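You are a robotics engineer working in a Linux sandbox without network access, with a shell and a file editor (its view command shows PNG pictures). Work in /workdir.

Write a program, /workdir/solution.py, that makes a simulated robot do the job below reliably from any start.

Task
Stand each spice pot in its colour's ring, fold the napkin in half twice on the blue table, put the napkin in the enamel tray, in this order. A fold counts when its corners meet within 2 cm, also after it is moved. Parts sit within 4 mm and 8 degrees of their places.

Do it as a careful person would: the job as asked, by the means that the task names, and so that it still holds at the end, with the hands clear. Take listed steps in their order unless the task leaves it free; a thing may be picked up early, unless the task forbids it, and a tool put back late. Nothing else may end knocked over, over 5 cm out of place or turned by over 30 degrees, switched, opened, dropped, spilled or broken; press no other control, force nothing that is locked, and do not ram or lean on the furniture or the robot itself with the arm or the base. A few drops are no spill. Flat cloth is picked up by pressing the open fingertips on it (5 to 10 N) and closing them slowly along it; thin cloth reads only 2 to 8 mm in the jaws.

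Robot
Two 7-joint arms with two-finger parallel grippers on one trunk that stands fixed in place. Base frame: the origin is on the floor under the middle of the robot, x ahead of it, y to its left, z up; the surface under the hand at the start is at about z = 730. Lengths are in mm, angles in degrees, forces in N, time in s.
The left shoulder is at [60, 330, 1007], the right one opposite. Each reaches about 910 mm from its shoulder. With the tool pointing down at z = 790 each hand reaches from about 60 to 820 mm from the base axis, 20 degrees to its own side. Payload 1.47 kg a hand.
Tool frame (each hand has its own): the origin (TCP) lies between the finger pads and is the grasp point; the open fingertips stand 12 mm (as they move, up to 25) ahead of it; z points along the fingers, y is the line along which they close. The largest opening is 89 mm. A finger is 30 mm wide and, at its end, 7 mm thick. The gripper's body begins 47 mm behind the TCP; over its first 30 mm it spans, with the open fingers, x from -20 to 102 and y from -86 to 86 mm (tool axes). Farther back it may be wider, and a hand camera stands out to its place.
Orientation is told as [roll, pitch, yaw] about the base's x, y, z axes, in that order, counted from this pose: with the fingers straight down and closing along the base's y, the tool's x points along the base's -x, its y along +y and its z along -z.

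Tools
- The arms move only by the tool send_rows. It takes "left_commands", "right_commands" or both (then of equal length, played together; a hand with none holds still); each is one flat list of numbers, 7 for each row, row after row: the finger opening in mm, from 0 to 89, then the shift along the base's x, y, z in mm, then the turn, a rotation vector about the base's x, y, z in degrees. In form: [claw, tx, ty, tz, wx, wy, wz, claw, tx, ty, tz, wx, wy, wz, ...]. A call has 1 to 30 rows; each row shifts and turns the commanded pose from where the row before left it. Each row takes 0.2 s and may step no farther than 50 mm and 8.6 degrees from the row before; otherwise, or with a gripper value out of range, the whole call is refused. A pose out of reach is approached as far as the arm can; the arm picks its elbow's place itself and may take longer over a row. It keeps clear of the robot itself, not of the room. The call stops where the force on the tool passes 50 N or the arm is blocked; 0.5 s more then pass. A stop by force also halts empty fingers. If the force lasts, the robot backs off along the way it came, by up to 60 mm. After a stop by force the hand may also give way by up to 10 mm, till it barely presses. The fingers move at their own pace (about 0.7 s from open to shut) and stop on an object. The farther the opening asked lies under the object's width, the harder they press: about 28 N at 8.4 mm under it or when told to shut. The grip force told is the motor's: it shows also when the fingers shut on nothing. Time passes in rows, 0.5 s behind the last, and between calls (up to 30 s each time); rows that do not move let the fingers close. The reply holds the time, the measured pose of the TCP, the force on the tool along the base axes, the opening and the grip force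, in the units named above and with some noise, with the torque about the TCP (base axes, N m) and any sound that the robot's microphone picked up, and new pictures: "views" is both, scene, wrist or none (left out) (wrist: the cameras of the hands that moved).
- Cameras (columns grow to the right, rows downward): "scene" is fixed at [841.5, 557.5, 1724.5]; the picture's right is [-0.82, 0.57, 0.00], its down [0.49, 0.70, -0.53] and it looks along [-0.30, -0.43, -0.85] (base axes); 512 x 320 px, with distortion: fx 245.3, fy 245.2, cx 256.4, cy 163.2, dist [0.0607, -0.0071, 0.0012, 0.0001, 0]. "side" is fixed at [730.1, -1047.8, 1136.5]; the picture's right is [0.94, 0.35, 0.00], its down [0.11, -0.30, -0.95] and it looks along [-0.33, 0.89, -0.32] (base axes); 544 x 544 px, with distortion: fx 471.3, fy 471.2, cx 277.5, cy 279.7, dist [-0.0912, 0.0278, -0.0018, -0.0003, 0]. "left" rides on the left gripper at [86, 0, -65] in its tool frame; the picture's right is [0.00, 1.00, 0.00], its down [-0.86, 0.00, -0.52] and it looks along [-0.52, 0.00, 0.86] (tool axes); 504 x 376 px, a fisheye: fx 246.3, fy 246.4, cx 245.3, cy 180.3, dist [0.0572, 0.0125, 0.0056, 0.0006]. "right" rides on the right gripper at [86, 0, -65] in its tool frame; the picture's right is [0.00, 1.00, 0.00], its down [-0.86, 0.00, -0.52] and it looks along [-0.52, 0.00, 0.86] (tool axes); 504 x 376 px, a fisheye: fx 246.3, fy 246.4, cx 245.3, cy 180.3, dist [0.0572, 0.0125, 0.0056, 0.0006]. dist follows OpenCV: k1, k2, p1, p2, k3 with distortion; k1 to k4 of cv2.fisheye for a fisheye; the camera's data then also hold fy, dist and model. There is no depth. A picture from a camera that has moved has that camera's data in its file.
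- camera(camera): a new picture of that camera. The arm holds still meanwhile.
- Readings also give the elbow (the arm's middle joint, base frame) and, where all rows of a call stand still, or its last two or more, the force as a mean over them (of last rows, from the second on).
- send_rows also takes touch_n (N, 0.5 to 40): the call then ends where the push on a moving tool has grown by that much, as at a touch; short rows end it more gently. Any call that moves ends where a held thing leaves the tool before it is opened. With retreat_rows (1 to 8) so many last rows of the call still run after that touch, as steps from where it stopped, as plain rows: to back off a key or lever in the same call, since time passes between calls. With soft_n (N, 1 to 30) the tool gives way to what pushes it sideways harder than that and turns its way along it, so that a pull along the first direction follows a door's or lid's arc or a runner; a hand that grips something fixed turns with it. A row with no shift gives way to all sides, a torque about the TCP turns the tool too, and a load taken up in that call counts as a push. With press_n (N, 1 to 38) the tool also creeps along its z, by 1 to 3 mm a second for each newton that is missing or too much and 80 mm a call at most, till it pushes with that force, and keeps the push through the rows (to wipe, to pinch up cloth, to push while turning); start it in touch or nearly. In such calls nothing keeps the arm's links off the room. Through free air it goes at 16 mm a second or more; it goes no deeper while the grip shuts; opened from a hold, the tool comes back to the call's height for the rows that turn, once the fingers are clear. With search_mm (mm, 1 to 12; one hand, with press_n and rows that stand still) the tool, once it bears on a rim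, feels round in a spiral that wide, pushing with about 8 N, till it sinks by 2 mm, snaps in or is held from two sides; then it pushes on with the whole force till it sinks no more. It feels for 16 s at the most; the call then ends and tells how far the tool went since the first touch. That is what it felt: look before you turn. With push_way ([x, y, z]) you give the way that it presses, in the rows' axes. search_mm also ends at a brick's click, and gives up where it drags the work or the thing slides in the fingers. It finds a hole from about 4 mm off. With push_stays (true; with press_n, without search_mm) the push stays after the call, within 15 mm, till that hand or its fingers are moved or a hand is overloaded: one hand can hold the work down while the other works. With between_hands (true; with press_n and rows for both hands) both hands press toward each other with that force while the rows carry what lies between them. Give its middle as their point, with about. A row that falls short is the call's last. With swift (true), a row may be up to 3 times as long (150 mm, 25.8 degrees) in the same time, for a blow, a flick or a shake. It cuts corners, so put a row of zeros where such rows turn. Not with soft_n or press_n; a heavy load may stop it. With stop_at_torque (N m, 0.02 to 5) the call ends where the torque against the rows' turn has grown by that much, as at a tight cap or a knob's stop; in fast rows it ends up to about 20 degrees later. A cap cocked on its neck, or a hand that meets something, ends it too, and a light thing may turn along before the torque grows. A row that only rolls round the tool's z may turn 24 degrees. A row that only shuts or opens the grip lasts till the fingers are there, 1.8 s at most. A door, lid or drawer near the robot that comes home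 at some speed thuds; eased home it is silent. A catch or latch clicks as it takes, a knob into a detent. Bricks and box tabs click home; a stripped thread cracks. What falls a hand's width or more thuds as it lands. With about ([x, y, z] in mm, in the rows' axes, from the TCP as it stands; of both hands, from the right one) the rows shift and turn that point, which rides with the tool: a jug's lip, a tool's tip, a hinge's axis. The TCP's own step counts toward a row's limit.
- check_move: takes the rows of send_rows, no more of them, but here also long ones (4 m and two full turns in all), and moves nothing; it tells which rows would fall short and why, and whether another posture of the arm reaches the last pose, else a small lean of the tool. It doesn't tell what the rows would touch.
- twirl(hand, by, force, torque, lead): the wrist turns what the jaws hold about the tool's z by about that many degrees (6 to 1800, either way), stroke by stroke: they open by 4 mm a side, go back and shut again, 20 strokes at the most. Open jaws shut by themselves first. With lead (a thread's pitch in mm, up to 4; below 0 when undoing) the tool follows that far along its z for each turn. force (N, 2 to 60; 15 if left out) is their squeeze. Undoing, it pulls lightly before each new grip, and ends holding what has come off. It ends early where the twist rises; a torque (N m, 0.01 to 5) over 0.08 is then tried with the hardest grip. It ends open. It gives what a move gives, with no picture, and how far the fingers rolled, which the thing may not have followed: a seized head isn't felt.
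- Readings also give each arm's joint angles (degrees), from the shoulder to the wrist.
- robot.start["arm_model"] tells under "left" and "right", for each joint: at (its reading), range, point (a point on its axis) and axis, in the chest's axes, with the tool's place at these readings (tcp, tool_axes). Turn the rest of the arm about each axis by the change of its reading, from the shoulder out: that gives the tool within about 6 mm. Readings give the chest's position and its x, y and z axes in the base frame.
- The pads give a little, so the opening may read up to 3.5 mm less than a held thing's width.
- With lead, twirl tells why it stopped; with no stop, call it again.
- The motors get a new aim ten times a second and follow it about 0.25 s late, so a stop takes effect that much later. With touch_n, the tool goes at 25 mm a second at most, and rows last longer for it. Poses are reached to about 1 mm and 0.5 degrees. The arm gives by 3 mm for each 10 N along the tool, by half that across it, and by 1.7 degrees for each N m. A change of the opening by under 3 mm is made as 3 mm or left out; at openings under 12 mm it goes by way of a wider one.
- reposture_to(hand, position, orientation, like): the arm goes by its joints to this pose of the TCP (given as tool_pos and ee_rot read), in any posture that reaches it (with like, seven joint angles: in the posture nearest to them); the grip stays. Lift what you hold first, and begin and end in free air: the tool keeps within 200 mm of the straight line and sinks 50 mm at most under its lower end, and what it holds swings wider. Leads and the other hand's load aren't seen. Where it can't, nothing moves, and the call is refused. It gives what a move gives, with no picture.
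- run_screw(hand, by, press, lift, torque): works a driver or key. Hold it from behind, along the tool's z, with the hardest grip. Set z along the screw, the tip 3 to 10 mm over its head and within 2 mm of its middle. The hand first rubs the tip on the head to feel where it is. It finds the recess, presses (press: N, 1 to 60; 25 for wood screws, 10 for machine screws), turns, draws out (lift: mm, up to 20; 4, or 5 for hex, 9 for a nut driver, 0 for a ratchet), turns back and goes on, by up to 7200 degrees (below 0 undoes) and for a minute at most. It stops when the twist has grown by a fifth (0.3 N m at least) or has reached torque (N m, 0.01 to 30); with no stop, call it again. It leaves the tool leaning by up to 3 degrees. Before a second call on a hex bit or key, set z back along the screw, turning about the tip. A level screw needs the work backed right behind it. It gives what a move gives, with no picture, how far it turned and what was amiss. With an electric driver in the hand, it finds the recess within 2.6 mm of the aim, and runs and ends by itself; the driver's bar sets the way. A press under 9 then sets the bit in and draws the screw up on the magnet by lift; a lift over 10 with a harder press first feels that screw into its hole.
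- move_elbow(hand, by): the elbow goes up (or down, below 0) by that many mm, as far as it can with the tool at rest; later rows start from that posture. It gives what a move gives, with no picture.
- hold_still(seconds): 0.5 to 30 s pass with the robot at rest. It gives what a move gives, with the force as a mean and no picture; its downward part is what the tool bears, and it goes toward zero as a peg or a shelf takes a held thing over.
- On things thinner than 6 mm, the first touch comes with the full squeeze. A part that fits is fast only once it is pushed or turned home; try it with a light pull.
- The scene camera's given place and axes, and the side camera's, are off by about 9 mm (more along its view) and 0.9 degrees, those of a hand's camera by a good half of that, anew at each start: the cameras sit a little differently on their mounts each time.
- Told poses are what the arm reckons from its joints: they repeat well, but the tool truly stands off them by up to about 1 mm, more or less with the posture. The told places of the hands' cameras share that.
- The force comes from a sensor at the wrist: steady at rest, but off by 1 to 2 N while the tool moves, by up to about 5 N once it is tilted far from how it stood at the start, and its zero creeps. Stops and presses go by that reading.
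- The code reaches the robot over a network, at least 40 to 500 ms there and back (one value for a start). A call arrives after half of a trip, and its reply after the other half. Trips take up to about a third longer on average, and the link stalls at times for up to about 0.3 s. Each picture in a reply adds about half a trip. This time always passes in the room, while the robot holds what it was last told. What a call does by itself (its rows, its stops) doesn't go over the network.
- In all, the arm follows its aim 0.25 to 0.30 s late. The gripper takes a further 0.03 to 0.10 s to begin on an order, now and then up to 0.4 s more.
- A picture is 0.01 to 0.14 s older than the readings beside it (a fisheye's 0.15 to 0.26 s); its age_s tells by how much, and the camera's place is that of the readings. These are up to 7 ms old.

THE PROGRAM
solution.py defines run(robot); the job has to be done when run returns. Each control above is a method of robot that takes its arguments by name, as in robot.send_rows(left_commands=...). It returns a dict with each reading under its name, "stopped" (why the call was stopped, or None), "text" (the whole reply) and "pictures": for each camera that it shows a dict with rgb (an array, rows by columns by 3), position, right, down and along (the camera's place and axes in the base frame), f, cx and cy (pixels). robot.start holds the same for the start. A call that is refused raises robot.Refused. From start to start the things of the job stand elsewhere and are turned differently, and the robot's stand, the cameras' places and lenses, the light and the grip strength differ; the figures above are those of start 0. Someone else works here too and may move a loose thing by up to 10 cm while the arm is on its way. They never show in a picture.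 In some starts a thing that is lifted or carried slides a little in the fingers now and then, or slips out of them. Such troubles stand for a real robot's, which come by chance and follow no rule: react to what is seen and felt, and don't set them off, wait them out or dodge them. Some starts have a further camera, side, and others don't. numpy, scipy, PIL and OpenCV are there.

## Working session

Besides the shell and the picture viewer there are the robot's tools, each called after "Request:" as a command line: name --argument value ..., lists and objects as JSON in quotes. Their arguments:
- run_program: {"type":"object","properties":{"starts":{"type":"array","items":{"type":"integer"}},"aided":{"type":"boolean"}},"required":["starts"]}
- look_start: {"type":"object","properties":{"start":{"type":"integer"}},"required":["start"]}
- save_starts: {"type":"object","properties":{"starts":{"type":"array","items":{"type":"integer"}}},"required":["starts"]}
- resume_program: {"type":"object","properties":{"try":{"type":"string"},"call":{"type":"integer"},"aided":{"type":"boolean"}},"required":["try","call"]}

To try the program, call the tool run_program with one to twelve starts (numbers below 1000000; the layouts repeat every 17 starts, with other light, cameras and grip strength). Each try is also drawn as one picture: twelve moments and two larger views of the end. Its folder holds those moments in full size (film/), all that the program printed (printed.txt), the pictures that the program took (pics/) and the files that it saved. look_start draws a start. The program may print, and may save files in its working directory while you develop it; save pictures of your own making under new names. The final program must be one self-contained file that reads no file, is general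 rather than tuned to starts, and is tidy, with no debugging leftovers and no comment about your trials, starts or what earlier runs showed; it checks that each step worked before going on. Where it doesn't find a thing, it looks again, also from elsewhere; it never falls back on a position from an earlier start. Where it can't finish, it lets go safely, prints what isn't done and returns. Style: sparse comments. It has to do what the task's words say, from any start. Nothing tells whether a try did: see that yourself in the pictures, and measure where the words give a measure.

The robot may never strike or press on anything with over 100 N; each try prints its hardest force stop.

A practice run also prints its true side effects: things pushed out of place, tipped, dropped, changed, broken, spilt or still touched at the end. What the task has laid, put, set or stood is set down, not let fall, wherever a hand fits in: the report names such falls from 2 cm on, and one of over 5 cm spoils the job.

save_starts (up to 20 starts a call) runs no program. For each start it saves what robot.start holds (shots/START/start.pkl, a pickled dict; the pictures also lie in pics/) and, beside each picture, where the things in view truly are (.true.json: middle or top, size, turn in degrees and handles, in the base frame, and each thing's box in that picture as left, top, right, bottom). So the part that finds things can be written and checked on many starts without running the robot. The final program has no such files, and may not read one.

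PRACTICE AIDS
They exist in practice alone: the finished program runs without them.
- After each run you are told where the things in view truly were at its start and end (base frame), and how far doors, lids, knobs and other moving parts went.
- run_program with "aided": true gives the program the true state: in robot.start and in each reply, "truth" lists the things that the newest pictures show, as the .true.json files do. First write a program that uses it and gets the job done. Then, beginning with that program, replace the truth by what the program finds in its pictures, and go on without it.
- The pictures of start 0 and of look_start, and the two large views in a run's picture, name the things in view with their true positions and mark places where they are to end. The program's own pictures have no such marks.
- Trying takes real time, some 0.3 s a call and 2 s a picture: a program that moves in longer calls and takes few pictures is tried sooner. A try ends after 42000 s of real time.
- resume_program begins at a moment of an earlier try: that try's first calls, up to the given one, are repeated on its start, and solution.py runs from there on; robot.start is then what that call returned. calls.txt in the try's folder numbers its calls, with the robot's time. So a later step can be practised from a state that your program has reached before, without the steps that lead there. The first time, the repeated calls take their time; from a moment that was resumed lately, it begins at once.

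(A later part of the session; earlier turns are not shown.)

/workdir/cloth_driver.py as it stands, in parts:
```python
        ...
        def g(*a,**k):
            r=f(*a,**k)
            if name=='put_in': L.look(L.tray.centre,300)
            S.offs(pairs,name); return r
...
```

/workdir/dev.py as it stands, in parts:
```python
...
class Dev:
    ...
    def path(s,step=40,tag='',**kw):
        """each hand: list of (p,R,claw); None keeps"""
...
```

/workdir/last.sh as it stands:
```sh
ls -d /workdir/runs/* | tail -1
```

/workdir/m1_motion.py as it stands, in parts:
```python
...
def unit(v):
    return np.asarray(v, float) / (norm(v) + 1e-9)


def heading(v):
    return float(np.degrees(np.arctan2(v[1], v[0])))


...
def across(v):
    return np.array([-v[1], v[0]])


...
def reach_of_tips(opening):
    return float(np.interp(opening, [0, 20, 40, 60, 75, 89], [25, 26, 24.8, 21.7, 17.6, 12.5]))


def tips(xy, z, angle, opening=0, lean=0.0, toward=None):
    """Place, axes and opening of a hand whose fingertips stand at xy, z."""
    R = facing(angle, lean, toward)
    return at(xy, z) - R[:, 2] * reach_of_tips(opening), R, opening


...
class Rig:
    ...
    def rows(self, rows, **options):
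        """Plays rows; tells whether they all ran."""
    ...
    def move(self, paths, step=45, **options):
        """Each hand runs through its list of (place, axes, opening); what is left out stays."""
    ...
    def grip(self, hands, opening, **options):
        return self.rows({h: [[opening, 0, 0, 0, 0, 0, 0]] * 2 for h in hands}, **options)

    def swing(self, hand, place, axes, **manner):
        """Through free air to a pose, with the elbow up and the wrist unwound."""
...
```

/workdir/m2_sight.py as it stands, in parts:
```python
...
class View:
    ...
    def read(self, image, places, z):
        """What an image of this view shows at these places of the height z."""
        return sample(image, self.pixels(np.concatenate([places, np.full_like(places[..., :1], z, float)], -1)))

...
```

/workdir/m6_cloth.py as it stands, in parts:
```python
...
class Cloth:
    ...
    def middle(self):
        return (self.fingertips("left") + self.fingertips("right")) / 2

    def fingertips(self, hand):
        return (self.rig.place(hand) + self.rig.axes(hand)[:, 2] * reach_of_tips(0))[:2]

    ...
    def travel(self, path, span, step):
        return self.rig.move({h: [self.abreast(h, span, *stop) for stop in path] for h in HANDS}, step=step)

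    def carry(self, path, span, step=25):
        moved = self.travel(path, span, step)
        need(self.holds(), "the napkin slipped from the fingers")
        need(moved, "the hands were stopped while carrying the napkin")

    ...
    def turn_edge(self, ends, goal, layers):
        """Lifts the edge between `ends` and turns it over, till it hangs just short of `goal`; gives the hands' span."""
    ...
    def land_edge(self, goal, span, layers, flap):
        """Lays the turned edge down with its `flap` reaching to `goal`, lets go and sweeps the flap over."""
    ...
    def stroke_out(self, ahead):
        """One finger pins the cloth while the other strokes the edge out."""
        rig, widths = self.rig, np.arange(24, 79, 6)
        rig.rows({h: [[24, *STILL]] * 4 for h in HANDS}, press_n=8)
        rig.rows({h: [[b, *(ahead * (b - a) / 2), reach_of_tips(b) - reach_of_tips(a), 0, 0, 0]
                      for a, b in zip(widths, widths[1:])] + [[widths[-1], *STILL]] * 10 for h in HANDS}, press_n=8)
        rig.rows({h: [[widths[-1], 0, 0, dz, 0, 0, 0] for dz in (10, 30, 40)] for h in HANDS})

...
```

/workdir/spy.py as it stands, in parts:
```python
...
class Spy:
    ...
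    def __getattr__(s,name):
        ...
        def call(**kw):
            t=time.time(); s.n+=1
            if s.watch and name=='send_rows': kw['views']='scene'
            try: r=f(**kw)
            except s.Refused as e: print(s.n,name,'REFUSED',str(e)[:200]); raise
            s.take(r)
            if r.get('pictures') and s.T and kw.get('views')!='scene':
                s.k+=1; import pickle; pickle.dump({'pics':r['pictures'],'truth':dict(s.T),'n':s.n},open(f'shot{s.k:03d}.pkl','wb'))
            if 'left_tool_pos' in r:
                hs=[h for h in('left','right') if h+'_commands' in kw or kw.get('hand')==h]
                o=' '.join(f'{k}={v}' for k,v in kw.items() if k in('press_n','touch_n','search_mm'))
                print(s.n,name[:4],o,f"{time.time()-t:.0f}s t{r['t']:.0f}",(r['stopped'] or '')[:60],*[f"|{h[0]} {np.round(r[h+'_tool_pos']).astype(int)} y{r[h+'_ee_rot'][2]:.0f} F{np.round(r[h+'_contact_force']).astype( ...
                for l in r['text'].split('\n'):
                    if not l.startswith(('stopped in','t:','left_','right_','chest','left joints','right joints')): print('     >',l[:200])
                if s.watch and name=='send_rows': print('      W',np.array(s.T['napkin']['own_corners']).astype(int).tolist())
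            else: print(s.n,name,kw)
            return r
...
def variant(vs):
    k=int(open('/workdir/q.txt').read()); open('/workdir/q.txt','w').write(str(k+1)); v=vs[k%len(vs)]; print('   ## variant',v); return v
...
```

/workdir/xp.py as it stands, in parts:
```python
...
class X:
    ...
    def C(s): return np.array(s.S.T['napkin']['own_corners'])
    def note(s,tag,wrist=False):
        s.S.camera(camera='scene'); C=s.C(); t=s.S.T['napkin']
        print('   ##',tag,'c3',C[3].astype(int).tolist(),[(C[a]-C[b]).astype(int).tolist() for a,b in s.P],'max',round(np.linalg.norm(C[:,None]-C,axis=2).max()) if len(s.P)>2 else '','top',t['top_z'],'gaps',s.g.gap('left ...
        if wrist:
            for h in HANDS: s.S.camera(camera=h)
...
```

View /workdir/v/w.png

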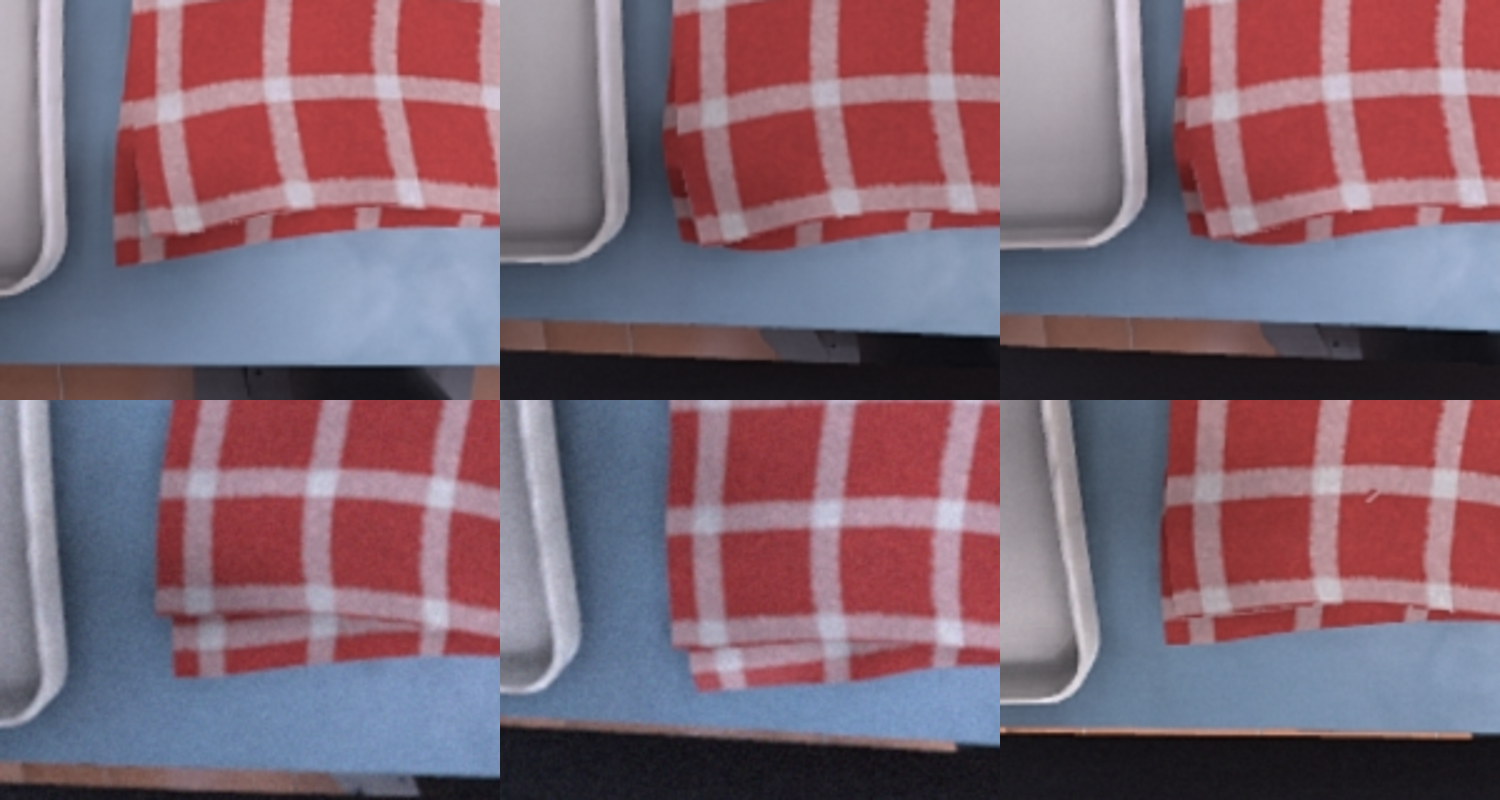

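```bash
cd /workdir && for s in 2 4 9; do echo == $s; grep -B7 -A9 "## hems" runs/093_start$s/log.txt | cut -c1-170; grep "## cal" runs/093_start$s/log.txt; done; grep -n "" runs/093_start2/calls.txt | sed -n 120,128p | cut -c1-150
```

```text
== 2
122 send  1s t239  |l [559 155 880] y-90 F[0 0 0] gap87.6 g0
123 send  1s t240  |l [559 155 890] y-90 F[0 0 0] gap87.6 g0
124 repo  2s t242  |l [ 527    0 1061] y-180 F[0 0 0] gap87.6 g0 q[34 20  1 76  0 84 36] e245
125 camera {'camera': 'left'}
   ## napkin 0.96 True [[249, 170], [582, 167], [587, -164], [255, -162]]
   NAP  #125 [[243, 172, 731], [580, 168, 731], [588, -163, 731], [252, -165, 731]] 1.0 738.0 d [337, 331, 336, 337, 480, 467]
   ## err [[6, -2], [2, -1], [-1, -1], [3, 3]]
   ## hems [[14.0, 12.1], [3.8, 13.9], [7.1, 5.4], [17.2, 4.0]]
126 repo  2s t246  |l [565 155 895] y-89 F[ 0 -1  0] gap87.6 g0 q[ 19  16   0 108   0  55 110] e286
127 repo  2s t248  |r [ 570 -212  895] y91 F[0 0 0] gap24.4 g0 q[ 13  15   0 111   0  55 102] e-302
128 send  1s t249  |l [565 155 862] y-89 F[0 0 0] gap54.5 g0 |r [ 569 -152  863] y91 F[0 0 0] gap55.2 g0
129 send  2s t251  |l [565 155 757] y-89 F[0 0 0] gap54.5 g0 |r [ 570 -153  756] y91 F[0 0 0] gap55.2 g0
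130 send press_n=9 4s t252  |l [567 154 752] y-89 F[-2  0  9] gap55.5 g3 |r [ 572 -153  752] y91 F[-2 -1 10] gap56.4 g2
131 send press_n=9 18s t256  |l [542 153 755] y-89 F[ 0 -2  9] gap2.0 g21 |r [ 548 -153  756] y91 F[ 2 -1  8] gap6.8 g5
132 send  10s t258  |l [540 155 757] y-89 F[0 0 1] gap2.0 g21 |r [ 545 -153  758] y91 F[0 0 0] gap2.0 g21
133 send  7s t260  |l [507 156 809] y-89 F[0 0 0] gap2.0 g21 |r [ 512 -152  809] y91 F[ 0 -1  1] gap2.0 g20
134 send touch_n=2 7s t261 stopped in row 4 (right hand): the force on the tool changed |l [508 162 809] y-89 F[ 0 -1  0] gap2.0 g21 |r [ 511 -159  808] y91 F[0 1 0] gap2
   ## cal 6 [-1.6  2.7 -8.1 -0.4 -0.2  0. ] [ 513.8 -298.6  175.6] 0.3466861868642819
   ## cal 4 [ 4.2  5.5  0.9 -0.1  0.3  0.2] 0.7092488940630813
== 4
128 send  1s t249  |l [556 257 880] y-90 F[0 0 0] gap87.9 g0
129 send  1s t250  |l [556 257 890] y-90 F[0 0 0] gap87.9 g0
130 repo  2s t253  |l [ 527  102 1061] y180 F[0 0 0] gap87.9 g0 q[22  8  5 92 -1 80 26] e292
131 camera {'camera': 'left'}
   ## napkin 0.97 True [[246, 268], [580, 267], [581, -66], [251, -67]]
   NAP  #131 [[245, 269, 731], [581, 268, 731], [583, -65, 738], [251, -69, 731]] 1.0 738.0 d [336, 333, 332, 338, 475, 471]
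   ## err [[1, -1], [-1, -1], [-2, -1], [0, 2]]
   ## hems [[11.9, 9.5], [5.2, 12.4], [6.7, 7.3], [16.4, 3.7]]
132 repo  3s t257  |l [564 255 895] y-90 F[0 0 0] gap87.9 g0 q[ 11  12  -2 114   0  54  98] e311
133 repo  2s t259  |r [ 564 -114  895] y90 F[0 0 0] gap23.5 g0 q[ 23  19   0 105   0  56 113] e-273
134 send  1s t261  |l [563 255 863] y-90 F[0 0 0] gap54.9 g0 |r [564 -55 864] y90 F[0 0 0] gap54.9 g0
135 send  2s t262  |l [564 255 756] y-90 F[0 0 0] gap54.9 g0 |r [565 -54 756] y90 F[0 0 0] gap54.9 g0
136 send press_n=9 5s t264  |l [565 255 752] y-90 F[-2  1 10] gap56.0 g3 |r [566 -54 752] y90 F[-2 -2 10] gap55.7 g2
137 send press_n=9 16s t268  |l [543 255 756] y-90 F[1 0 9] gap3.6 g7 |r [543 -54 756] y90 F[2 0 9] gap2.5 g4
138 send  13s t270  |l [539 255 757] y-90 F[0 0 0] gap2.5 g3 |r [539 -55 756] y90 F[0 0 1] gap2.5 g5
139 send  9s t272  |l [505 256 808] y-90 F[0 0 0] gap2.5 g4 |r [506 -55 809] y90 F[0 0 0] gap2.5 g5
140 send touch_n=2 8s t274 stopped in row 4 (right hand): the force on the tool changed |l [505 262 808] y-90 F[ 0 -1  0] gap2.5 g4 |r [506 -62 809] y90 F[0 1 0] gap2.5 g
   ## cal 4 [-1.4  3.4 -2.1 -0.2 -0.3 -0.1] [ 520.  -179.5  257.6] 0.282181519026714
   ## cal 4 [ 2.  -2.2  5.7  0.1 -0.   0. ] 0.5330679463487475
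== 9
127 send  1s t228  |l [552 321 880] y-90 F[0 0 0] gap88.4 g0
128 send  1s t229  |l [552 321 890] y-90 F[0 0 0] gap88.4 g0
129 repo  1s t231  |l [ 527  158 1061] y180 F[0 0 0] gap88.4 g0 q[11  4 10 97 -1 80 21] e308
130 camera {'camera': 'left'}
   ## napkin 0.97 True [[241, 333], [580, 325], [578, -6], [251, -5]]
   NAP  #130 [[244, 338, 731], [584, 328, 731], [580, -3, 731], [253, -1, 731]] 0.99 737.0 d [340, 331, 327, 339, 478, 466]
   ## err [[-3, -5], [-4, -3], [-2, -3], [-2, -4]]
   ## hems [[15.4, 12.0], [4.9, 14.7], [6.8, 5.1], [16.0, 3.7]]
131 repo  2s t234  |l [564 314 895] y-90 F[0 0 0] gap88.4 g0 q[  5  11  -3 116   1  54  91] e324
132 repo  2s t236  |r [562 -55 895] y90 F[0 0 0] gap24.4 g0 q[ 28  23   0  98   0  58 119] e-252
133 send  1s t238  |l [563 314 862] y-90 F[0 0 0] gap55.7 g0 |r [562   8 863] y89 F[0 0 0] gap54.3 g0
134 send  4s t240  |l [564 313 756] y-90 F[0 0 0] gap55.7 g0 |r [562   7 758] y90 F[0 0 0] gap54.3 g0
135 send press_n=9 4s t241  |l [565 313 752] y-90 F[-2  0  9] gap56.3 g2 |r [563   8 752] y90 F[-1 -2 10] gap55.7 g3
136 send press_n=9 14s t244  |l [543 313 755] y-90 F[1 0 9] gap4.4 g4 |r [542   8 756] y89 F[2 0 9] gap4.8 g6
137 send  16s t248  |l [539 314 756] y-90 F[0 0 0] gap2.0 g28 |r [537   7 756] y90 F[1 0 1] gap2.0 g28
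138 send  7s t249  |l [504 314 809] y-90 F[0 0 0] gap2.0 g28 |r [504   7 808] y90 F[0 0 0] gap2.0 g28
139 send touch_n=2 7s t250 stopped in row 4 (left hand): the force on the tool changed  |l [504 318 809] y-90 F[ 0 -1  0] gap2.0 g28 |r [504   3 808] y90 F[0 1 0] gap2.0 
   ## cal 6 [ 2.8  4.8 -6.7  0.2  0.1 -0.4] [364.  -83.1 284.7] 0.3620834047823269
   ## cal 4 [-1.5 -0.6 -1.  -0.4  0.4  0.1] 0.580131562384494
120:120 235.9 s reposture_to
121:121 236.9 s send_rows
122:122 238.9 s send_rows
123:123 239.9 s send_rows
124:124 242.3 s reposture_to
125:125 242.6 s camera
126:126 245.6 s reposture_to
127:127 247.7 s reposture_to
128:128 249.1 s send_rows
```

```bash
cd /workdir && cat > solution.py <<'E'
import sys,traceback; sys.path.insert(0,'/workdir')
from xp import *
def run(robot):
    x=X(robot); C=x.C(); cl=x.cl; x.S.watch=True
    try:
        goal=C[[0,3],:2]
        cl.land_edge(goal, cl.turn_edge(C[[1,2],:2], goal, 1), 1, 52)
    except Exception: print('   ## Error',traceback.format_exc())
E
```

```text
(no output)
```

Request:
resume_program --try "093_start2" --call 125 --aided true

```text
start 2: the program ran to its end; ended at 283 s after 17 calls; force stops 0; side effects: none; picture: runs/094_start2/film.png
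truly, at the start (base frame, mm): spice stand middle [514.0, -298.0, 743.0], turned 176.0 degrees; salt pot middle [367.0, -503.0, 758.0], turned -76.0 degrees; pepper pot middle [532.0, -655.0, 758.0], turned 164.0 degrees; chilli pot middle [541.0, -731.0, 758.0], turned -15.0 degrees; turmeric pot middle [614.0, -700.0, 758.0], turned -127.0 degrees; coriander pot middle [454.0, -649.0, 758.0], turned 37.0 degrees; cumin pot middle [535.0, -518.0, 758.0], turned -99.0 degrees; ginger pot middle [603.0, -558.0, 758.0], turned 146.0 degrees; cloves pot middle [541.0, -454.0, 758.0], turned 142.0 degrees; napkin middle [522.0, 131.0, 749.0], its own corners [[462.0, 237.0, 735.0], [395.0, 40.0, 735.0], [561.0, 4.0, 735.0], [635.0, 212.0, 735.0]], 39% lying open; blue table top [640.0, -155.0, 730.0], turned -90.0 degrees; linen tray top [524.0, 129.0, 734.0], turned -102.0 degrees; enamel tray middle [524.0, 129.0, 742.0], turned -102.0 degrees; yellow t-shirt middle [730.0, -147.0, 763.0], its own corners (two of the hem, then the upper outer ends) [[677.0, -226.0, 732.0], [657.0, -51.0, 735.0], [725.0, -80.0, 731.0], [733.0, -169.0, 731.0]], the middle of its top edge [747.0, -83.0, 732.0], 18% lying open; folded teal t-shirt middle [778.0, -462.0, 761.0], turned -89.0 degrees; folded teal t-shirt middle [789.0, -469.0, 740.0], turned -91.0 degrees
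truly, at the end (base frame, mm): spice stand middle [514.0, -298.0, 743.0], turned 176.0 degrees; salt pot middle [367.0, -503.0, 758.0], turned -76.0 degrees; pepper pot middle [532.0, -655.0, 758.0], turned 164.0 degrees; chilli pot middle [541.0, -731.0, 758.0], turned -15.0 degrees; turmeric pot middle [614.0, -700.0, 758.0], turned -127.0 degrees; coriander pot middle [454.0, -649.0, 758.0], turned 37.0 degrees; cumin pot middle [535.0, -518.0, 758.0], turned -99.0 degrees; ginger pot middle [603.0, -558.0, 758.0], turned 146.0 degrees; cloves pot middle [541.0, -454.0, 758.0], turned 142.0 degrees; napkin middle [334.0, 9.0, 732.0], its own corners [[251.0, 189.0, 731.0], [246.0, 167.0, 740.0], [261.0, -163.0, 738.0], [250.0, -147.0, 732.0]], 51% lying open; blue table top [640.0, -155.0, 730.0], turned -90.0 degrees; linen tray top [350.0, 323.0, 734.0], turned 180.0 degrees; enamel tray middle [350.0, 323.0, 742.0], turned 180.0 degrees; yellow t-shirt middle [730.0, -147.0, 763.0], its own corners (two of the hem, then the upper outer ends) [[677.0, -226.0, 732.0], [657.0, -51.0, 735.0], [725.0, -80.0, 731.0], [733.0, -169.0, 731.0]], the middle of its top edge [747.0, -83.0, 732.0], 18% lying open
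```

```bash
cd /workdir && cut -c1-170 runs/094_start2/log.txt
```

```text
1 camera {'camera': 'scene'}
2 repo  2s t246  |l [564 156 895] y-88 F[0 0 0] gap87.6 g0 q[ 21  16  -2 108   1  56 110] e285
3 repo  2s t248  |r [ 572 -212  896] y91 F[0 0 0] gap24.4 g0 q[ 13  15   0 111   0  55 102] e-302
4 send  1s t250  |l [563 156 863] y-89 F[0 0 0] gap54.5 g0 |r [ 571 -152  862] y92 F[0 0 0] gap55.2 g0
      W [[243, 172, 731], [580, 168, 731], [588, -163, 731], [252, -165, 731]]
5 send  4s t252  |l [564 155 756] y-89 F[0 0 0] gap54.5 g0 |r [ 572 -150  757] y92 F[0 0 1] gap55.2 g0
      W [[243, 172, 731], [580, 168, 731], [588, -163, 731], [252, -165, 731]]
6 send press_n=9 5s t254  |l [565 155 752] y-89 F[-3  1 10] gap55.5 g3 |r [ 573 -150  753] y92 F[ 0 -1  8] gap56.4 g2
      W [[243, 172, 731], [581, 168, 731], [588, -163, 731], [252, -165, 731]]
7 send press_n=9 20s t258  |l [542 155 756] y-89 F[0 1 9] gap7.2 g5 |r [ 551 -150  756] y92 F[2 0 8] gap7.2 g6
      W [[246, 175, 731], [545, 166, 730], [554, -165, 731], [254, -163, 731]]
8 send  18s t261  |l [539 155 758] y-89 F[0 0 1] gap2.0 g21 |r [ 547 -151  756] y92 F[0 0 1] gap2.0 g21
      W [[256, 189, 731], [541, 165, 730], [547, -165, 731], [255, -149, 731]]
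9 send  9s t262  |l [505 156 809] y-89 F[0 0 0] gap2.0 g21 |r [ 512 -151  808] y91 F[0 0 0] gap2.0 g20
      W [[256, 189, 731], [511, 160, 774], [512, -165, 783], [255, -149, 731]]
10 send touch_n=2 9s t264 stopped in row 4 (right hand): the force on the tool changed |l [505 160 810] y-89 F[ 0 -1  1] gap2.0 g20 |r [ 512 -154  809] y91 F[0 1 1] gap2.
      W [[257, 189, 731], [511, 164, 776], [512, -168, 784], [255, -149, 731]]
11 send  17s t267  |l [305 159 790] y-88 F[0 0 0] gap2.0 g20 |r [ 314 -153  792] y92 F[0 0 1] gap2.0 g20
      W [[257, 189, 731], [311, 162, 756], [315, -167, 766], [254, -149, 731]]
12 send  10s t269  |l [297 159 763] y-89 F[ 0 -1  3] gap2.0 g22 |r [ 304 -150  761] y92 F[0 0 1] gap2.0 g21
      W [[260, 193, 731], [306, 164, 732], [304, -164, 735], [256, -148, 731]]
13 send  10s t271  |l [283 160 760] y-88 F[0 0 0] gap23.6 g0 |r [ 292 -150  762] y92 F[0 0 1] gap24.0 g0
      W [[256, 191, 731], [306, 154, 732], [284, -162, 751], [255, -148, 731]]
14 send  11s t275  |l [321 161 758] y-89 F[0 0 1] gap23.6 g0 |r [ 328 -150  759] y92 F[0 0 1] gap24.0 g0
      W [[256, 190, 731], [265, 160, 754], [272, -163, 747], [255, -148, 732]]
15 send press_n=8 8s t276  |l [322 161 757] y-89 F[0 0 4] gap23.6 g0 |r [ 330 -149  757] y92 F[-1 -2  9] gap24.0 g0
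      W [[256, 190, 731], [267, 161, 754], [273, -163, 746], [256, -147, 733]]
16 send press_n=8 22s t281  |l [296 159 747] y-88 F[0 0 9] gap79.6 g3 |r [ 304 -150  748] y91 F[ 1 -2  8] gap79.2 g2
      W [[251, 188, 731], [245, 166, 731], [261, -163, 731], [252, -146, 730]]
17 send  6s t283 stopped in row 3 (right hand): the held thing left the tool; |l [294 159 815] y-89 F[0 0 0] gap77.5 g0 |r [ 301 -151  816] y91 F[0 0 1] gap77.5 g0
      W [[251, 189, 731], [246, 167, 740], [261, -163, 738], [250, -147, 732]]
```

```bash
cd /workdir && for d in runs/08[5-9]_* runs/09[0-2]_*; do echo "== $d"; grep -E "## (variant|offs|.* c3 )" $d/log.txt | sed 's/   ## //; s/, /,/g' | cut -c1-150 | tail -9; done
```

```text
== runs/085_start15
offs fold_once #138 [[19,-5,10],[7,-1,9]] max 337
offs fold_again #175 [[9,-18,4],[16,-21,4],[5,-2,1]] max 27
offs put_in #215 [[-12,14,1],[15,-7,6],[4,0,1]] max 35
offs home #227 [[-15,-10,1],[9,13,6],[1,4,1]] max 34
== runs/085_start2
== runs/085_start4
offs fold_once #156 [[11,-3,2],[-4,3,-1]] max 335
offs fold_again #193 [[1,55,18],[7,-18,6],[-4,0,0]] max 74
offs put_in #233 [[2,20,3],[9,-16,7],[-1,-2,0]] max 37
offs home #245 [[-21,0,3],[14,10,7],[2,-2,0]] max 37
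== runs/085_start9
offs fold_once #194 [[9,-9,1],[-8,2,-1]] max 337
== runs/086_start15
scooped c3 [332,-147,731] [[1,-4,3],[16,-19,5],[5,-2,1]] max 25 top 761.0 gaps 2.7 12.2
p0 c3 [335,-144,731] [[3,1,3],[17,-14,6],[5,-2,1]] max 23 top 767.0 gaps 2.3 12.2
p1 c3 [333,-100,731] [[2,3,3],[18,-13,6],[6,-2,1]] max 23 top 793.0 gaps 2.3 11.8
p2 c3 [339,-25,731] [[-3,7,2],[18,-12,6],[6,-2,1]] max 29 top 794.0 gaps 2.3 11.8
p3 c3 [336,54,755] [[-7,2,-2],[14,9,16],[5,2,2]] max 29 top 786.0 gaps 2.3 11.8
p4 c3 [341,64,735] [[-7,11,4],[15,-8,6],[5,0,1]] max 29 top 772.0 gaps 2.3 11.8
p5 c3 [337,81,735] [[-6,11,3],[15,-9,6],[5,-1,1]] max 29 top 768.0 gaps 2.7 12.2
open c3 [337,81,735] [[-7,11,4],[15,-9,6],[5,-1,1]] max 30 top 759.0 gaps 30.0 29.6
up c3 [337,81,735] [[-7,11,4],[15,-9,6],[5,-1,1]] max 30 top 759.0 gaps 30.0 29.6
== runs/087_start15
released c3 [338,-86,731] [[-3,3,2],[18,-13,6],[7,-4,1]] max 27 top 753.0 gaps 57.8 58.1
variant {'deep': 62,'force': 9,'step': 3.5} [[315.0,71.0],[491.0,78.0],[507.0,-75.0],[347.0,-93.0]]
scooped c3 [345,-99,731] [[-14,20,0],[19,-7,8],[6,-3,1]] max 43 top 773.0 gaps 4.9 4.2
lifted c3 [340,-48,731] [[-9,16,5],[20,-6,7],[6,-3,3]] max 36 top 812.0 gaps 4.9 4.2
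released c3 [340,-34,731] [[-9,17,2],[20,-3,7],[5,-2,3]] max 36 top 761.0 gaps 58.1 58.1
variant {'deep': 40,'force': 18,'step': 3.5,'rise': 6} [[317.0,121.0],[485.0,121.0],[508.0,-22.0],[343.0,-34.0]]
scooped c3 [338,-32,731] [[-7,19,2],[20,-3,7],[5,-2,3]] max 35 top 771.0 gaps 6.5 4.9
lifted c3 [338,20,731] [[-7,20,2],[21,-2,8],[5,-1,4]] max 36 top 806.0 gaps 6.5 4.9
released c3 [336,36,731] [[-6,19,3],[21,-2,8],[5,0,4]] max 35 top 761.0 gaps 58.1 58.1
== runs/088_start15
released c3 [337,-87,731] [[-10,11,3],[11,-7,5],[5,-1,1]] max 28 top 753.0 gaps 57.8 58.1
variant -1 {'deep': 50,'force': 18,'step': 3,'rise': 0} [[330.0,80.0],[494.0,83.0],[505.0,-86.0],[337.0,-85.0]]
scooped c3 [338,-38,736] [[-13,-1,33],[11,-8,46],[4,-1,5]] max 48 top 782.0 gaps 3.0 5.3
lifted c3 [338,-79,770] [[-13,4,33],[10,-1,47],[4,0,5]] max 48 top 817.0 gaps 3.0 5.3
released c3 [343,-112,731] [[-16,-12,31],[10,-36,19],[5,-18,2]] max 42 top 765.0 gaps 58.5 58.5
variant -1 {'deep': 44,'force': 9,'step': 2.5,'rise': 0} [[333.0,23.0],[506.0,18.0],[496.0,-130.0],[317.0,-132.0]]
scooped c3 [343,-90,734] [[-12,-5,42],[18,-35,28],[9,-17,21]] max 48 top 778.0 gaps 4.6 2.7
lifted c3 [343,-131,772] [[-12,0,42],[19,-32,22],[11,-14,24]] max 49 top 816.0 gaps 4.6 2.3
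released c3 [339,-169,731] [[-4,-29,26],[21,-35,0],[10,-16,5]] max 41 top 769.0 gaps 58.1 58.5
== runs/089_start15
  moved c3 [330,-123,731] [[15,-13,1],[7,-3,7]] max  top 751.0 gaps 3.4 77.5
nudge (0,12) c3 [330,-123,731] [[13,-10,8],[6,-3,8]] max  top 746.0 gaps 46.4 77.5
  pinched c3 [344,-129,731] [[13,-10,8],[19,-2,1]] max  top 755.0 gaps 2.3 77.5
  moved c3 [327,-127,731] [[13,-10,8],[28,-3,3]] max  top 756.0 gaps 2.3 77.5
nudge right (-7,0) c3 [323,-128,731] [[13,-9,8],[4,1,6]] max  top 746.0 gaps 45.6 77.5
  pinched c3 [335,-135,731] [[13,-10,8],[12,7,14]] max  top 752.0 gaps 2.3 77.5
  moved c3 [330,-132,731] [[13,-10,8],[29,12,13]] max  top 754.0 gaps 2.3 77.5
nudge right (14,8) c3 [324,-132,731] [[13,-10,8],[10,10,12]] max  top 748.0 gaps 46.0 77.5
jog right -12 c3 [324,-133,731] [[13,-10,8],[0,12,11]] max  top 746.0 gaps 17.1 77.5
== runs/090_start15
released c3 [343,-74,731] [[-15,22,1],[15,-7,5],[4,1,1]] max 42 top 766.0 gaps 64.2 64.2
variant 80 18 [[315.0,80.0],[483.0,106.0],[510.0,-48.0],[354.0,-80.0]]
pinched c3 [340,-45,731] [[-18,34,8],[9,-1,6],[3,1,3]] max 44 top 770.0 gaps 85.1 84.7
lifted c3 [338,-39,731] [[-16,32,1],[13,-1,7],[3,1,4]] max 44 top 786.0 gaps 10.6 28.1
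released c3 [323,33,731] [[-15,31,2],[12,-3,5],[1,-1,3]] max 44 top 775.0 gaps 80.2 80.2
variant 56 18 [[314.0,137.0],[477.0,162.0],[490.0,39.0],[326.0,33.0]]
pinched c3 [325,30,731] [[-20,44,2],[10,14,9],[-2,14,2]] max 48 top 786.0 gaps 4.6 6.1
lifted c3 [309,89,731] [[-11,28,32],[16,13,3],[-2,16,3]] max 44 top 819.0 gaps 4.6 6.1
released c3 [309,100,731] [[-12,46,2],[18,13,6],[-3,18,5]] max 48 top 771.0 gaps 55.5 55.9
== runs/091_start15
scooped c3 [329,-149,731] [[-7,3,4],[17,-20,4],[6,-3,1]] max 33 top 758.0 gaps 2.3 3.0
lifted c3 [332,-105,731] [[-8,7,4],[15,-15,6],[5,-3,1]] max 32 top 794.0 gaps 2.3 3.0
released c3 [334,-91,731] [[-9,11,4],[15,-10,6],[6,-3,1]] max 32 top 752.0 gaps 46.0 45.6
variant {'deep': 30,'force': 9,'step': 2.5} [[321.0,71.0],[496.0,76.0],[503.0,-92.0],[331.0,-88.0]]
ironing c3 [334,-90,731] [[-9,11,4],[14,-10,6],[6,-3,1]] max 31 top 751.0 gaps 16.0 15.6
ironed c3 [334,-90,731] [[-9,10,4],[14,-11,6],[6,-3,1]] max 31 top 751.0 gaps 15.6 15.6
scooped c3 [337,-99,731] [[-12,27,3],[19,-10,5],[5,-3,1]] max 48 top 765.0 gaps 1.9 2.3
lifted c3 [335,-54,731] [[-11,30,3],[21,-6,6],[6,-2,3]] max 48 top 790.0 gaps 1.9 2.3
released c3 [330,-32,731] [[-8,31,2],[26,-6,6],[6,-3,6]] max 50 top 750.0 gaps 45.6 46.0
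== runs/092_start9
```

```bash
cd /workdir && python3 - <<'E'
s=open('spy.py').read()
s=s.replace("""gap{r[h+'_finger_gap']} g{r[h+'_gripper_force']:.0f}\"+""","""gap{r[h+'_finger_gap']} g{r[h+'_gripper_force']:.0f}"+(f" T{np.round(np.array(r[h+'_wrist_torque'])*1000).astype(int)}" if 'press_n' in kw else '')+""")
open('spy.py','w').write(s)
E
cat > solution.py <<'E'
import sys,traceback; sys.path.insert(0,'/workdir')
from xp import *
def run(robot):
    x=X(robot); x.P=[(1,0)]; C=x.C(); g=x.g
    inset,step,force=variant([(1,1.2,8),(5,1.2,8),(5,1.2,3),(5,2.5,8),(-30,0,3)])
    try:
        x.note('before'); print(C)
        f=C[0,:2]+[inset,-18]; start=C[1,0]-C[0,0]+22-inset
        a=90
        def pose(w): return tips(f+[w/2,0],731+step/2,a,w,np.degrees(np.arcsin(step/(w+7))),0)
        g.swing('left',pose(start)[0]+90*UP,pose(start)[1])
        g.move({'left':[(pose(start)[0]+UP*d,pose(start)[1],start) for d in (40,5)]})
        r=g.rows({'left':[[start,*STILL]]*3}); print(g.state['left_wrist_torque'])
        g.rows({'left':[[start,*STILL]]*5},press_n=force); x.note('pressed')
        ws=np.linspace(start,start-22,7)
        for k in (0,2,4):
            g.rows({'left':[row(pose(a_),pose(b)) for a_,b in zip(ws[k:k+2],ws[k+1:k+3])]+[[ws[k+2],*STILL]]*2},press_n=force); x.note('slid'); print(x.C()[:2])
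        g.rows({'left':[[ws[-1],0,0,dz,0,0,0] for dz in (10,30,30)]}); x.note('up'); print(x.C()[:2])
    except Exception: print('   ## Error',traceback.format_exc())
E
echo 0 > q.txt
```

```text
(no output)
```

Request:
resume_program --try "093_start4" --call 155 --aided true

```text
start 4: the program ran to its end; ended at 323 s after 15 calls; force stops 0; side effects: none; picture: runs/095_start4/film.png
truly, at the start (base frame, mm): spice stand middle [520.0, -180.0, 743.0], turned -102.0 degrees; salt pot middle [390.0, -400.0, 758.0], turned -60.0 degrees; pepper pot middle [666.0, -608.0, 758.0], turned 136.0 degrees; chilli pot middle [706.0, -662.0, 758.0], turned -178.0 degrees; turmeric pot middle [277.0, -411.0, 758.0], turned 178.0 degrees; coriander pot middle [477.0, -438.0, 758.0], turned -130.0 degrees; cumin pot middle [597.0, -519.0, 758.0], turned 158.0 degrees; ginger pot middle [571.0, -632.0, 758.0], turned -41.0 degrees; cloves pot middle [288.0, -592.0, 758.0], turned 51.0 degrees; napkin middle [491.0, 373.0, 749.0], its own corners [[404.0, 459.0, 735.0], [394.0, 251.0, 735.0], [563.0, 262.0, 735.0], [578.0, 482.0, 735.0]], 39% lying open; blue table top [640.0, -55.0, 730.0], turned -90.0 degrees; linen tray top [493.0, 372.0, 734.0], turned -86.0 degrees; yellow t-shirt middle [730.0, -47.0, 763.0], its own corners (two of the hem, then the upper outer ends) [[677.0, -126.0, 732.0], [657.0, 49.0, 735.0], [725.0, 20.0, 731.0], [733.0, -69.0, 731.0]], the middle of its top edge [747.0, 17.0, 732.0], 18% lying open; folded teal t-shirt middle [778.0, -362.0, 761.0], turned -89.0 degrees; folded teal t-shirt middle [789.0, -369.0, 740.0], turned -91.0 degrees; enamel tray middle [493.0, 372.0, 742.0], turned -86.0 degrees
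truly, at the end (base frame, mm): spice stand middle [520.0, -180.0, 743.0], turned -102.0 degrees; salt pot middle [390.0, -400.0, 758.0], turned -60.0 degrees; pepper pot middle [666.0, -608.0, 758.0], turned 136.0 degrees; chilli pot middle [706.0, -662.0, 758.0], turned -178.0 degrees; turmeric pot middle [277.0, -411.0, 758.0], turned 178.0 degrees; coriander pot middle [477.0, -438.0, 758.0], turned -130.0 degrees; cumin pot middle [597.0, -519.0, 758.0], turned 158.0 degrees; ginger pot middle [571.0, -632.0, 758.0], turned -41.0 degrees; cloves pot middle [288.0, -592.0, 758.0], turned 51.0 degrees; napkin middle [321.0, 99.0, 733.0], its own corners [[223.0, 264.0, 731.0], [243.0, 269.0, 741.0], [245.0, -61.0, 743.0], [247.0, -68.0, 731.0]], 52% lying open; blue table top [640.0, -55.0, 730.0], turned -90.0 degrees; linen tray top [345.0, 425.0, 734.0], turned 180.0 degrees; enamel tray middle [345.0, 425.0, 742.0], turned 180.0 degrees
truly, parts that move: door lever turns from 0 (shut) to 40 (open) degrees: -0 at the start, -0 to -0 on the way, -0 at the end
```

```bash
cd /workdir && grep -v camera runs/095_start4/log.txt | cut -c1-150
```

```text
   ## variant (1, 1.2, 8)
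   ## before c3 [243, -64, 731] [[25, 3, 11]] max  top 748.0 gaps 87.6 77.6
[[238. 269. 731.]
 [263. 272. 742.]
 [242. -58. 743.]
 [243. -64. 731.]]
3 repo  2s t308  |l [261 251 846] y-90 F[0 0 0] gap87.6 g0 q[ 23 -47  -1 176  -2  50 114] e401
4 send  2s t310  |l [262 251 760] y-90 F[0 0 0] gap45.6 g0
5 send  2s t311  |l [262 251 760] y-90 F[0 0 0] gap45.6 g0
[0.04, 0.03, 0.0]
6 send press_n=8 5s t313  |l [262 250 755] y-90 F[0 1 6] gap45.9 g1 T[ 80 120   0]
   ## pressed c3 [243, -64, 731] [[25, 3, 10]] max  top 748.0 gaps 45.9 77.6
8 send press_n=8 8s t315  |l [260 250 756] y-90 F[1 1 8] gap38.1 g1 T[ 80 -50 -20]
   ## slid c3 [244, -65, 731] [[15, 2, 10]] max  top 748.0 gaps 38.1 77.6
[[242. 268. 730.]
 [257. 270. 740.]]
10 send press_n=8 9s t318  |l [258 250 756] y-90 F[2 0 6] gap29.1 g1 T[  20 -130  -20]
   ## slid c3 [245, -66, 731] [[11, 2, 15]] max  top 748.0 gaps 29.1 77.6
[[244. 268. 730.]
 [255. 270. 745.]]
12 send press_n=8 12s t320  |l [253 250 756] y-90 F[2 1 6] gap23.5 g1 T[  20 -120    0]
   ## slid c3 [247, -68, 731] [[8, 2, 16]] max  top 748.0 gaps 23.5 77.6
[[243. 268. 731.]
 [251. 270. 747.]]
14 send  6s t322  |l [250 251 823] y-90 F[0 0 0] gap23.2 g0
   ## up c3 [247, -68, 731] [[20, 5, 10]] max  top 748.0 gaps 23.2 77.6
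[[223. 264. 731.]
 [243. 269. 741.]]
```

```bash
cd /workdir && echo 2 > q.txt
```

```text
(no output)
```

Request:
resume_program --try "093_start4" --call 155 --aided true

```text
start 4: the program ran to its end; ended at 323 s after 15 calls; force stops 0; side effects: none; picture: runs/096_start4/film.png
truly, at the start (base frame, mm): spice stand middle [520.0, -180.0, 743.0], turned -102.0 degrees; salt pot middle [390.0, -400.0, 758.0], turned -60.0 degrees; pepper pot middle [666.0, -608.0, 758.0], turned 136.0 degrees; chilli pot middle [706.0, -662.0, 758.0], turned -178.0 degrees; turmeric pot middle [277.0, -411.0, 758.0], turned 178.0 degrees; coriander pot middle [477.0, -438.0, 758.0], turned -130.0 degrees; cumin pot middle [597.0, -519.0, 758.0], turned 158.0 degrees; ginger pot middle [571.0, -632.0, 758.0], turned -41.0 degrees; cloves pot middle [288.0, -592.0, 758.0], turned 51.0 degrees; napkin middle [491.0, 373.0, 749.0], its own corners [[404.0, 459.0, 735.0], [394.0, 251.0, 735.0], [563.0, 262.0, 735.0], [578.0, 482.0, 735.0]], 39% lying open; blue table top [640.0, -55.0, 730.0], turned -90.0 degrees; linen tray top [493.0, 372.0, 734.0], turned -86.0 degrees; yellow t-shirt middle [730.0, -47.0, 763.0], its own corners (two of the hem, then the upper outer ends) [[677.0, -126.0, 732.0], [657.0, 49.0, 735.0], [725.0, 20.0, 731.0], [733.0, -69.0, 731.0]], the middle of its top edge [747.0, 17.0, 732.0], 18% lying open; folded teal t-shirt middle [778.0, -362.0, 761.0], turned -89.0 degrees; folded teal t-shirt middle [789.0, -369.0, 740.0], turned -91.0 degrees; enamel tray middle [493.0, 372.0, 742.0], turned -86.0 degrees
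truly, at the end (base frame, mm): spice stand middle [520.0, -180.0, 743.0], turned -102.0 degrees; salt pot middle [390.0, -400.0, 758.0], turned -60.0 degrees; pepper pot middle [666.0, -608.0, 758.0], turned 136.0 degrees; chilli pot middle [706.0, -662.0, 758.0], turned -178.0 degrees; turmeric pot middle [277.0, -411.0, 758.0], turned 178.0 degrees; coriander pot middle [477.0, -438.0, 758.0], turned -130.0 degrees; cumin pot middle [597.0, -519.0, 758.0], turned 158.0 degrees; ginger pot middle [571.0, -632.0, 758.0], turned -41.0 degrees; cloves pot middle [288.0, -592.0, 758.0], turned 51.0 degrees; napkin middle [324.0, 98.0, 733.0], its own corners [[235.0, 269.0, 731.0], [248.0, 269.0, 741.0], [243.0, -61.0, 742.0], [244.0, -66.0, 731.0]], 50% lying open; blue table top [640.0, -55.0, 730.0], turned -90.0 degrees; linen tray top [345.0, 425.0, 734.0], turned 180.0 degrees; enamel tray middle [345.0, 425.0, 742.0], turned 180.0 degrees
```

```bash
cd /workdir && grep -v camera $(./last.sh)/log.txt | cut -c1-150 | tail -22
```

```text
3 repo  2s t308  |l [263 251 846] y-90 F[0 0 0] gap87.6 g0 q[ 23 -47  -1 176  -2  50 113] e400
4 send  1s t310  |l [264 250 761] y-90 F[0 0 0] gap41.7 g0
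5 send  1s t311  |l [264 250 761] y-90 F[0 0 0] gap41.7 g0
[0.03, 0.04, -0.02]
6 send press_n=3 4s t313  |l [264 250 756] y-90 F[0 0 1] gap41.7 g0 T[-20  10   0]
   ## pressed c3 [243, -64, 731] [[24, 3, 10]] max  top 748.0 gaps 41.7 77.6
8 send press_n=3 6s t315  |l [261 250 757] y-90 F[1 0 3] gap32.5 g0 T[ 10  50 -10]
   ## slid c3 [244, -65, 731] [[17, 2, 11]] max  top 748.0 gaps 32.5 77.6
[[239. 269. 730.]
 [256. 271. 741.]]
10 send press_n=3 6s t318  |l [256 250 757] y-90 F[0 0 1] gap26.3 g0 T[  0  10 -20]
   ## slid c3 [244, -65, 731] [[13, 1, 11]] max  top 748.0 gaps 26.3 77.6
[[238. 269. 730.]
 [251. 270. 741.]]
12 send press_n=3 7s t320  |l [254 250 757] y-90 F[1 0 3] gap18.8 g0 T[ 10 -10 -10]
   ## slid c3 [244, -66, 731] [[6, 1, 11]] max  top 748.0 gaps 18.8 77.6
[[239. 269. 730.]
 [245. 270. 741.]]
14 send  4s t322  |l [252 250 826] y-90 F[0 0 0] gap18.8 g0
   ## up c3 [244, -66, 731] [[13, 0, 10]] max  top 748.0 gaps 18.8 77.6
[[235. 269. 731.]
 [248. 269. 741.]]
```

```bash
cd /workdir && cat > solution.py <<'E'
import sys,traceback; sys.path.insert(0,'/workdir')
from xp import *
def run(robot):
    x=X(robot); x.P=[(1,0)]; g=x.g
    def show(tag):
        x.S.camera(camera='scene'); print('   ##',tag,x.C()[:2].astype(int).tolist())
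    try:
        g.swing('left',*tips([280,250],830,90)[:2]); g.grip(['left'],30)
        for force,back in [(2,16),(1,16),(3,16),(2,26),(1.5,10)]:
            C=x.C(); show(f'before {force} {back}')
            f=C[1,:2]+[back,-18]
            def pose(s,z): return tips(f+[-19-s,0],z+3,90,30,-9,180)
            g.move({'left':[pose(0,770),pose(0,738)]},step=25)
            g.rows({'left':[[30,*STILL]]*8},press_n=force); show('pressed')
            g.rows({'left':[[30,-2.5,0,0,0,0,0]]*4+[[30,*STILL]]*2},press_n=force); show('slid')
            g.rows({'left':[[30,0,0,dz,0,0,0] for dz in (5,10,20)]}); show('up')
    except Exception: print('   ## Error',traceback.format_exc())
E
python3 - <<'E'
import sys; sys.path.insert(0,'/workdir')
from spy import *
p,R,_=tips([0,0],733,90,30,-9,180); print(p,R)
for s in(-1,1): print(p+R[:,2]*reach_of_tips(30)+s*R[:,1]*18.5)
E
```

```text
[ -4.    0.  758.1] [[ 0.   1.   0.2]
 [ 1.  -0.  -0. ]
 [ 0.   0.2 -1. ]]
[-18.3   0.  730.1]
[ 18.3  -0.  735.9]
```

```bash
cd /workdir && sed -i 's/90,30,-9,180)/90,30,9,180)/' solution.py
```

```text
(no output)
```

Request:
resume_program --try "093_start4" --call 155 --aided true

```text
start 4: the program ran to its end; ended at 360 s after 43 calls; force stops 0; side effects: none; picture: runs/097_start4/film.png
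truly, at the start (base frame, mm): spice stand middle [520.0, -180.0, 743.0], turned -102.0 degrees; salt pot middle [390.0, -400.0, 758.0], turned -60.0 degrees; pepper pot middle [666.0, -608.0, 758.0], turned 136.0 degrees; chilli pot middle [706.0, -662.0, 758.0], turned -178.0 degrees; turmeric pot middle [277.0, -411.0, 758.0], turned 178.0 degrees; coriander pot middle [477.0, -438.0, 758.0], turned -130.0 degrees; cumin pot middle [597.0, -519.0, 758.0], turned 158.0 degrees; ginger pot middle [571.0, -632.0, 758.0], turned -41.0 degrees; cloves pot middle [288.0, -592.0, 758.0], turned 51.0 degrees; napkin middle [491.0, 373.0, 749.0], its own corners [[404.0, 459.0, 735.0], [394.0, 251.0, 735.0], [563.0, 262.0, 735.0], [578.0, 482.0, 735.0]], 39% lying open; blue table top [640.0, -55.0, 730.0], turned -90.0 degrees; linen tray top [493.0, 372.0, 734.0], turned -86.0 degrees; yellow t-shirt middle [730.0, -47.0, 763.0], its own corners (two of the hem, then the upper outer ends) [[677.0, -126.0, 732.0], [657.0, 49.0, 735.0], [725.0, 20.0, 731.0], [733.0, -69.0, 731.0]], the middle of its top edge [747.0, 17.0, 732.0], 18% lying open; folded teal t-shirt middle [778.0, -362.0, 761.0], turned -89.0 degrees; folded teal t-shirt middle [789.0, -369.0, 740.0], turned -91.0 degrees; enamel tray middle [493.0, 372.0, 742.0], turned -86.0 degrees
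truly, at the end (base frame, mm): spice stand middle [520.0, -180.0, 743.0], turned -102.0 degrees; salt pot middle [390.0, -400.0, 758.0], turned -60.0 degrees; pepper pot middle [666.0, -608.0, 758.0], turned 136.0 degrees; chilli pot middle [706.0, -662.0, 758.0], turned -178.0 degrees; turmeric pot middle [277.0, -411.0, 758.0], turned 178.0 degrees; coriander pot middle [477.0, -438.0, 758.0], turned -130.0 degrees; cumin pot middle [597.0, -519.0, 758.0], turned 158.0 degrees; ginger pot middle [571.0, -632.0, 758.0], turned -41.0 degrees; cloves pot middle [288.0, -592.0, 758.0], turned 51.0 degrees; napkin middle [312.0, 103.0, 733.0], its own corners [[199.0, 263.0, 731.0], [223.0, 269.0, 742.0], [248.0, -64.0, 743.0], [250.0, -70.0, 731.0]], 52% lying open; blue table top [640.0, -55.0, 730.0], turned -90.0 degrees; linen tray top [345.0, 425.0, 734.0], turned 180.0 degrees; enamel tray middle [345.0, 425.0, 742.0], turned 180.0 degrees
```

```bash
cd /workdir && grep -E "##|press_n|>|Err" $(./last.sh)/log.txt | cut -c1-150
```

```text
   ## before 2 16 [[238, 269, 731], [263, 272, 742]]
6 send press_n=2 5s t315  |l [263 254 760] y-90 F[0 0 2] gap29.7 g1 T[  0 -50  10]
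   ## pressed [[237, 269, 731], [261, 272, 738]]
8 send press_n=2 6s t317  |l [253 254 760] y-90 F[0 0 1] gap29.7 g0 T[-10 -20 -10]
   ## slid [[227, 268, 731], [251, 272, 739]]
   ## up [[227, 268, 731], [252, 271, 742]]
   ## before 1 16 [[227, 268, 731], [252, 271, 742]]
14 send press_n=1 4s t325  |l [252 252 762] y-90 F[0 0 0] gap29.7 g0 T[-30 -10 -10]
   ## pressed [[227, 268, 731], [252, 271, 742]]
16 send press_n=1 7s t328  |l [243 253 760] y-90 F[0 0 1] gap29.7 g0 T[-20 -10   0]
   ## slid [[227, 268, 731], [250, 270, 736]]
   ## up [[227, 268, 731], [252, 271, 742]]
   ## before 3 16 [[227, 268, 731], [252, 271, 742]]
22 send press_n=3 6s t335  |l [253 253 759] y-90 F[0 1 4] gap29.7 g0 T[ -20 -120   10]
   ## pressed [[227, 268, 731], [250, 271, 736]]
24 send press_n=3 7s t338  |l [242 253 759] y-90 F[0 1 3] gap29.7 g0 T[-10 -60   0]
   ## slid [[217, 267, 731], [240, 271, 736]]
   ## up [[217, 266, 731], [242, 271, 742]]
   ## before 2 26 [[217, 266, 731], [242, 271, 742]]
30 send press_n=2 5s t345  |l [252 252 760] y-90 F[0 0 2] gap29.7 g0 T[-30 -30   0]
   ## pressed [[217, 266, 731], [242, 271, 740]]
32 send press_n=2 7s t348  |l [242 252 760] y-90 F[0 0 1] gap29.7 g1 T[-10 -20 -10]
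   ## slid [[208, 266, 731], [232, 271, 740]]
   ## up [[208, 265, 731], [232, 270, 742]]
   ## before 1.5 10 [[208, 265, 731], [232, 270, 742]]
38 send press_n=1.5 7s t355  |l [226 252 761] y-90 F[0 0 0] gap29.7 g0 T[-30   0  10]
   ## pressed [[208, 265, 731], [230, 270, 734]]
40 send press_n=1.5 7s t358  |l [216 252 759] y-90 F[0 1 2] gap29.7 g0 T[-60 -60  20]
   ## slid [[199, 264, 731], [222, 269, 736]]
   ## up [[199, 263, 731], [223, 269, 742]]
```

```bash
cd /workdir && cat > solution.py <<'E'
import sys,traceback; sys.path.insert(0,'/workdir')
from xp import *
def run(robot):
    x=X(robot); C=x.C(); cl=x.cl; g=x.g
    def pics(tag):
        for h in HANDS: x.S.camera(camera=h)
        print('   ##',tag,x.C().astype(int).tolist(),[cl.fingertips(h) for h in HANDS])
    def land(goal,span,layers,flap):
        along = unit(goal[0] - goal[1])
        ahead, angle = across(along) * np.sign(across(along) @ (goal[0] - cl.middle())), heading(along)
        landing = (np.mean(goal, 0) if layers == 1 else goal[1] + along * (MARGIN + span / 2)) - ahead * flap
        low = TABLE + 3 + 3 * layers
        pics('hang')
        cl.carry([(landing - ahead * s, low + z, angle) for s, z in ((5, 20), (0, 10), (0, 0))], span, step=12)
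        pics('low')
        sweep = [(6, 0, 12), (12, 0, 24), (20, 8, 24), (50, 8, 24), (55, 50, 24), (-26, 50, 24), (-26, -3, 24)]
        for stops in (sweep[:2], sweep[2:4], sweep[4:]):
            cl.travel([(landing + ahead * s, low + z, angle, width) for s, z, width in stops], span, 20); pics('sweep')
        cl.stroke_out(ahead); pics('done')
    try:
        goal=C[[0,3],:2]
        land(goal, cl.turn_edge(C[[1,2],:2], goal, 1), 1, 52)
    except Exception: print('   ## Error',traceback.format_exc())
E
```

```text
(no output)
```

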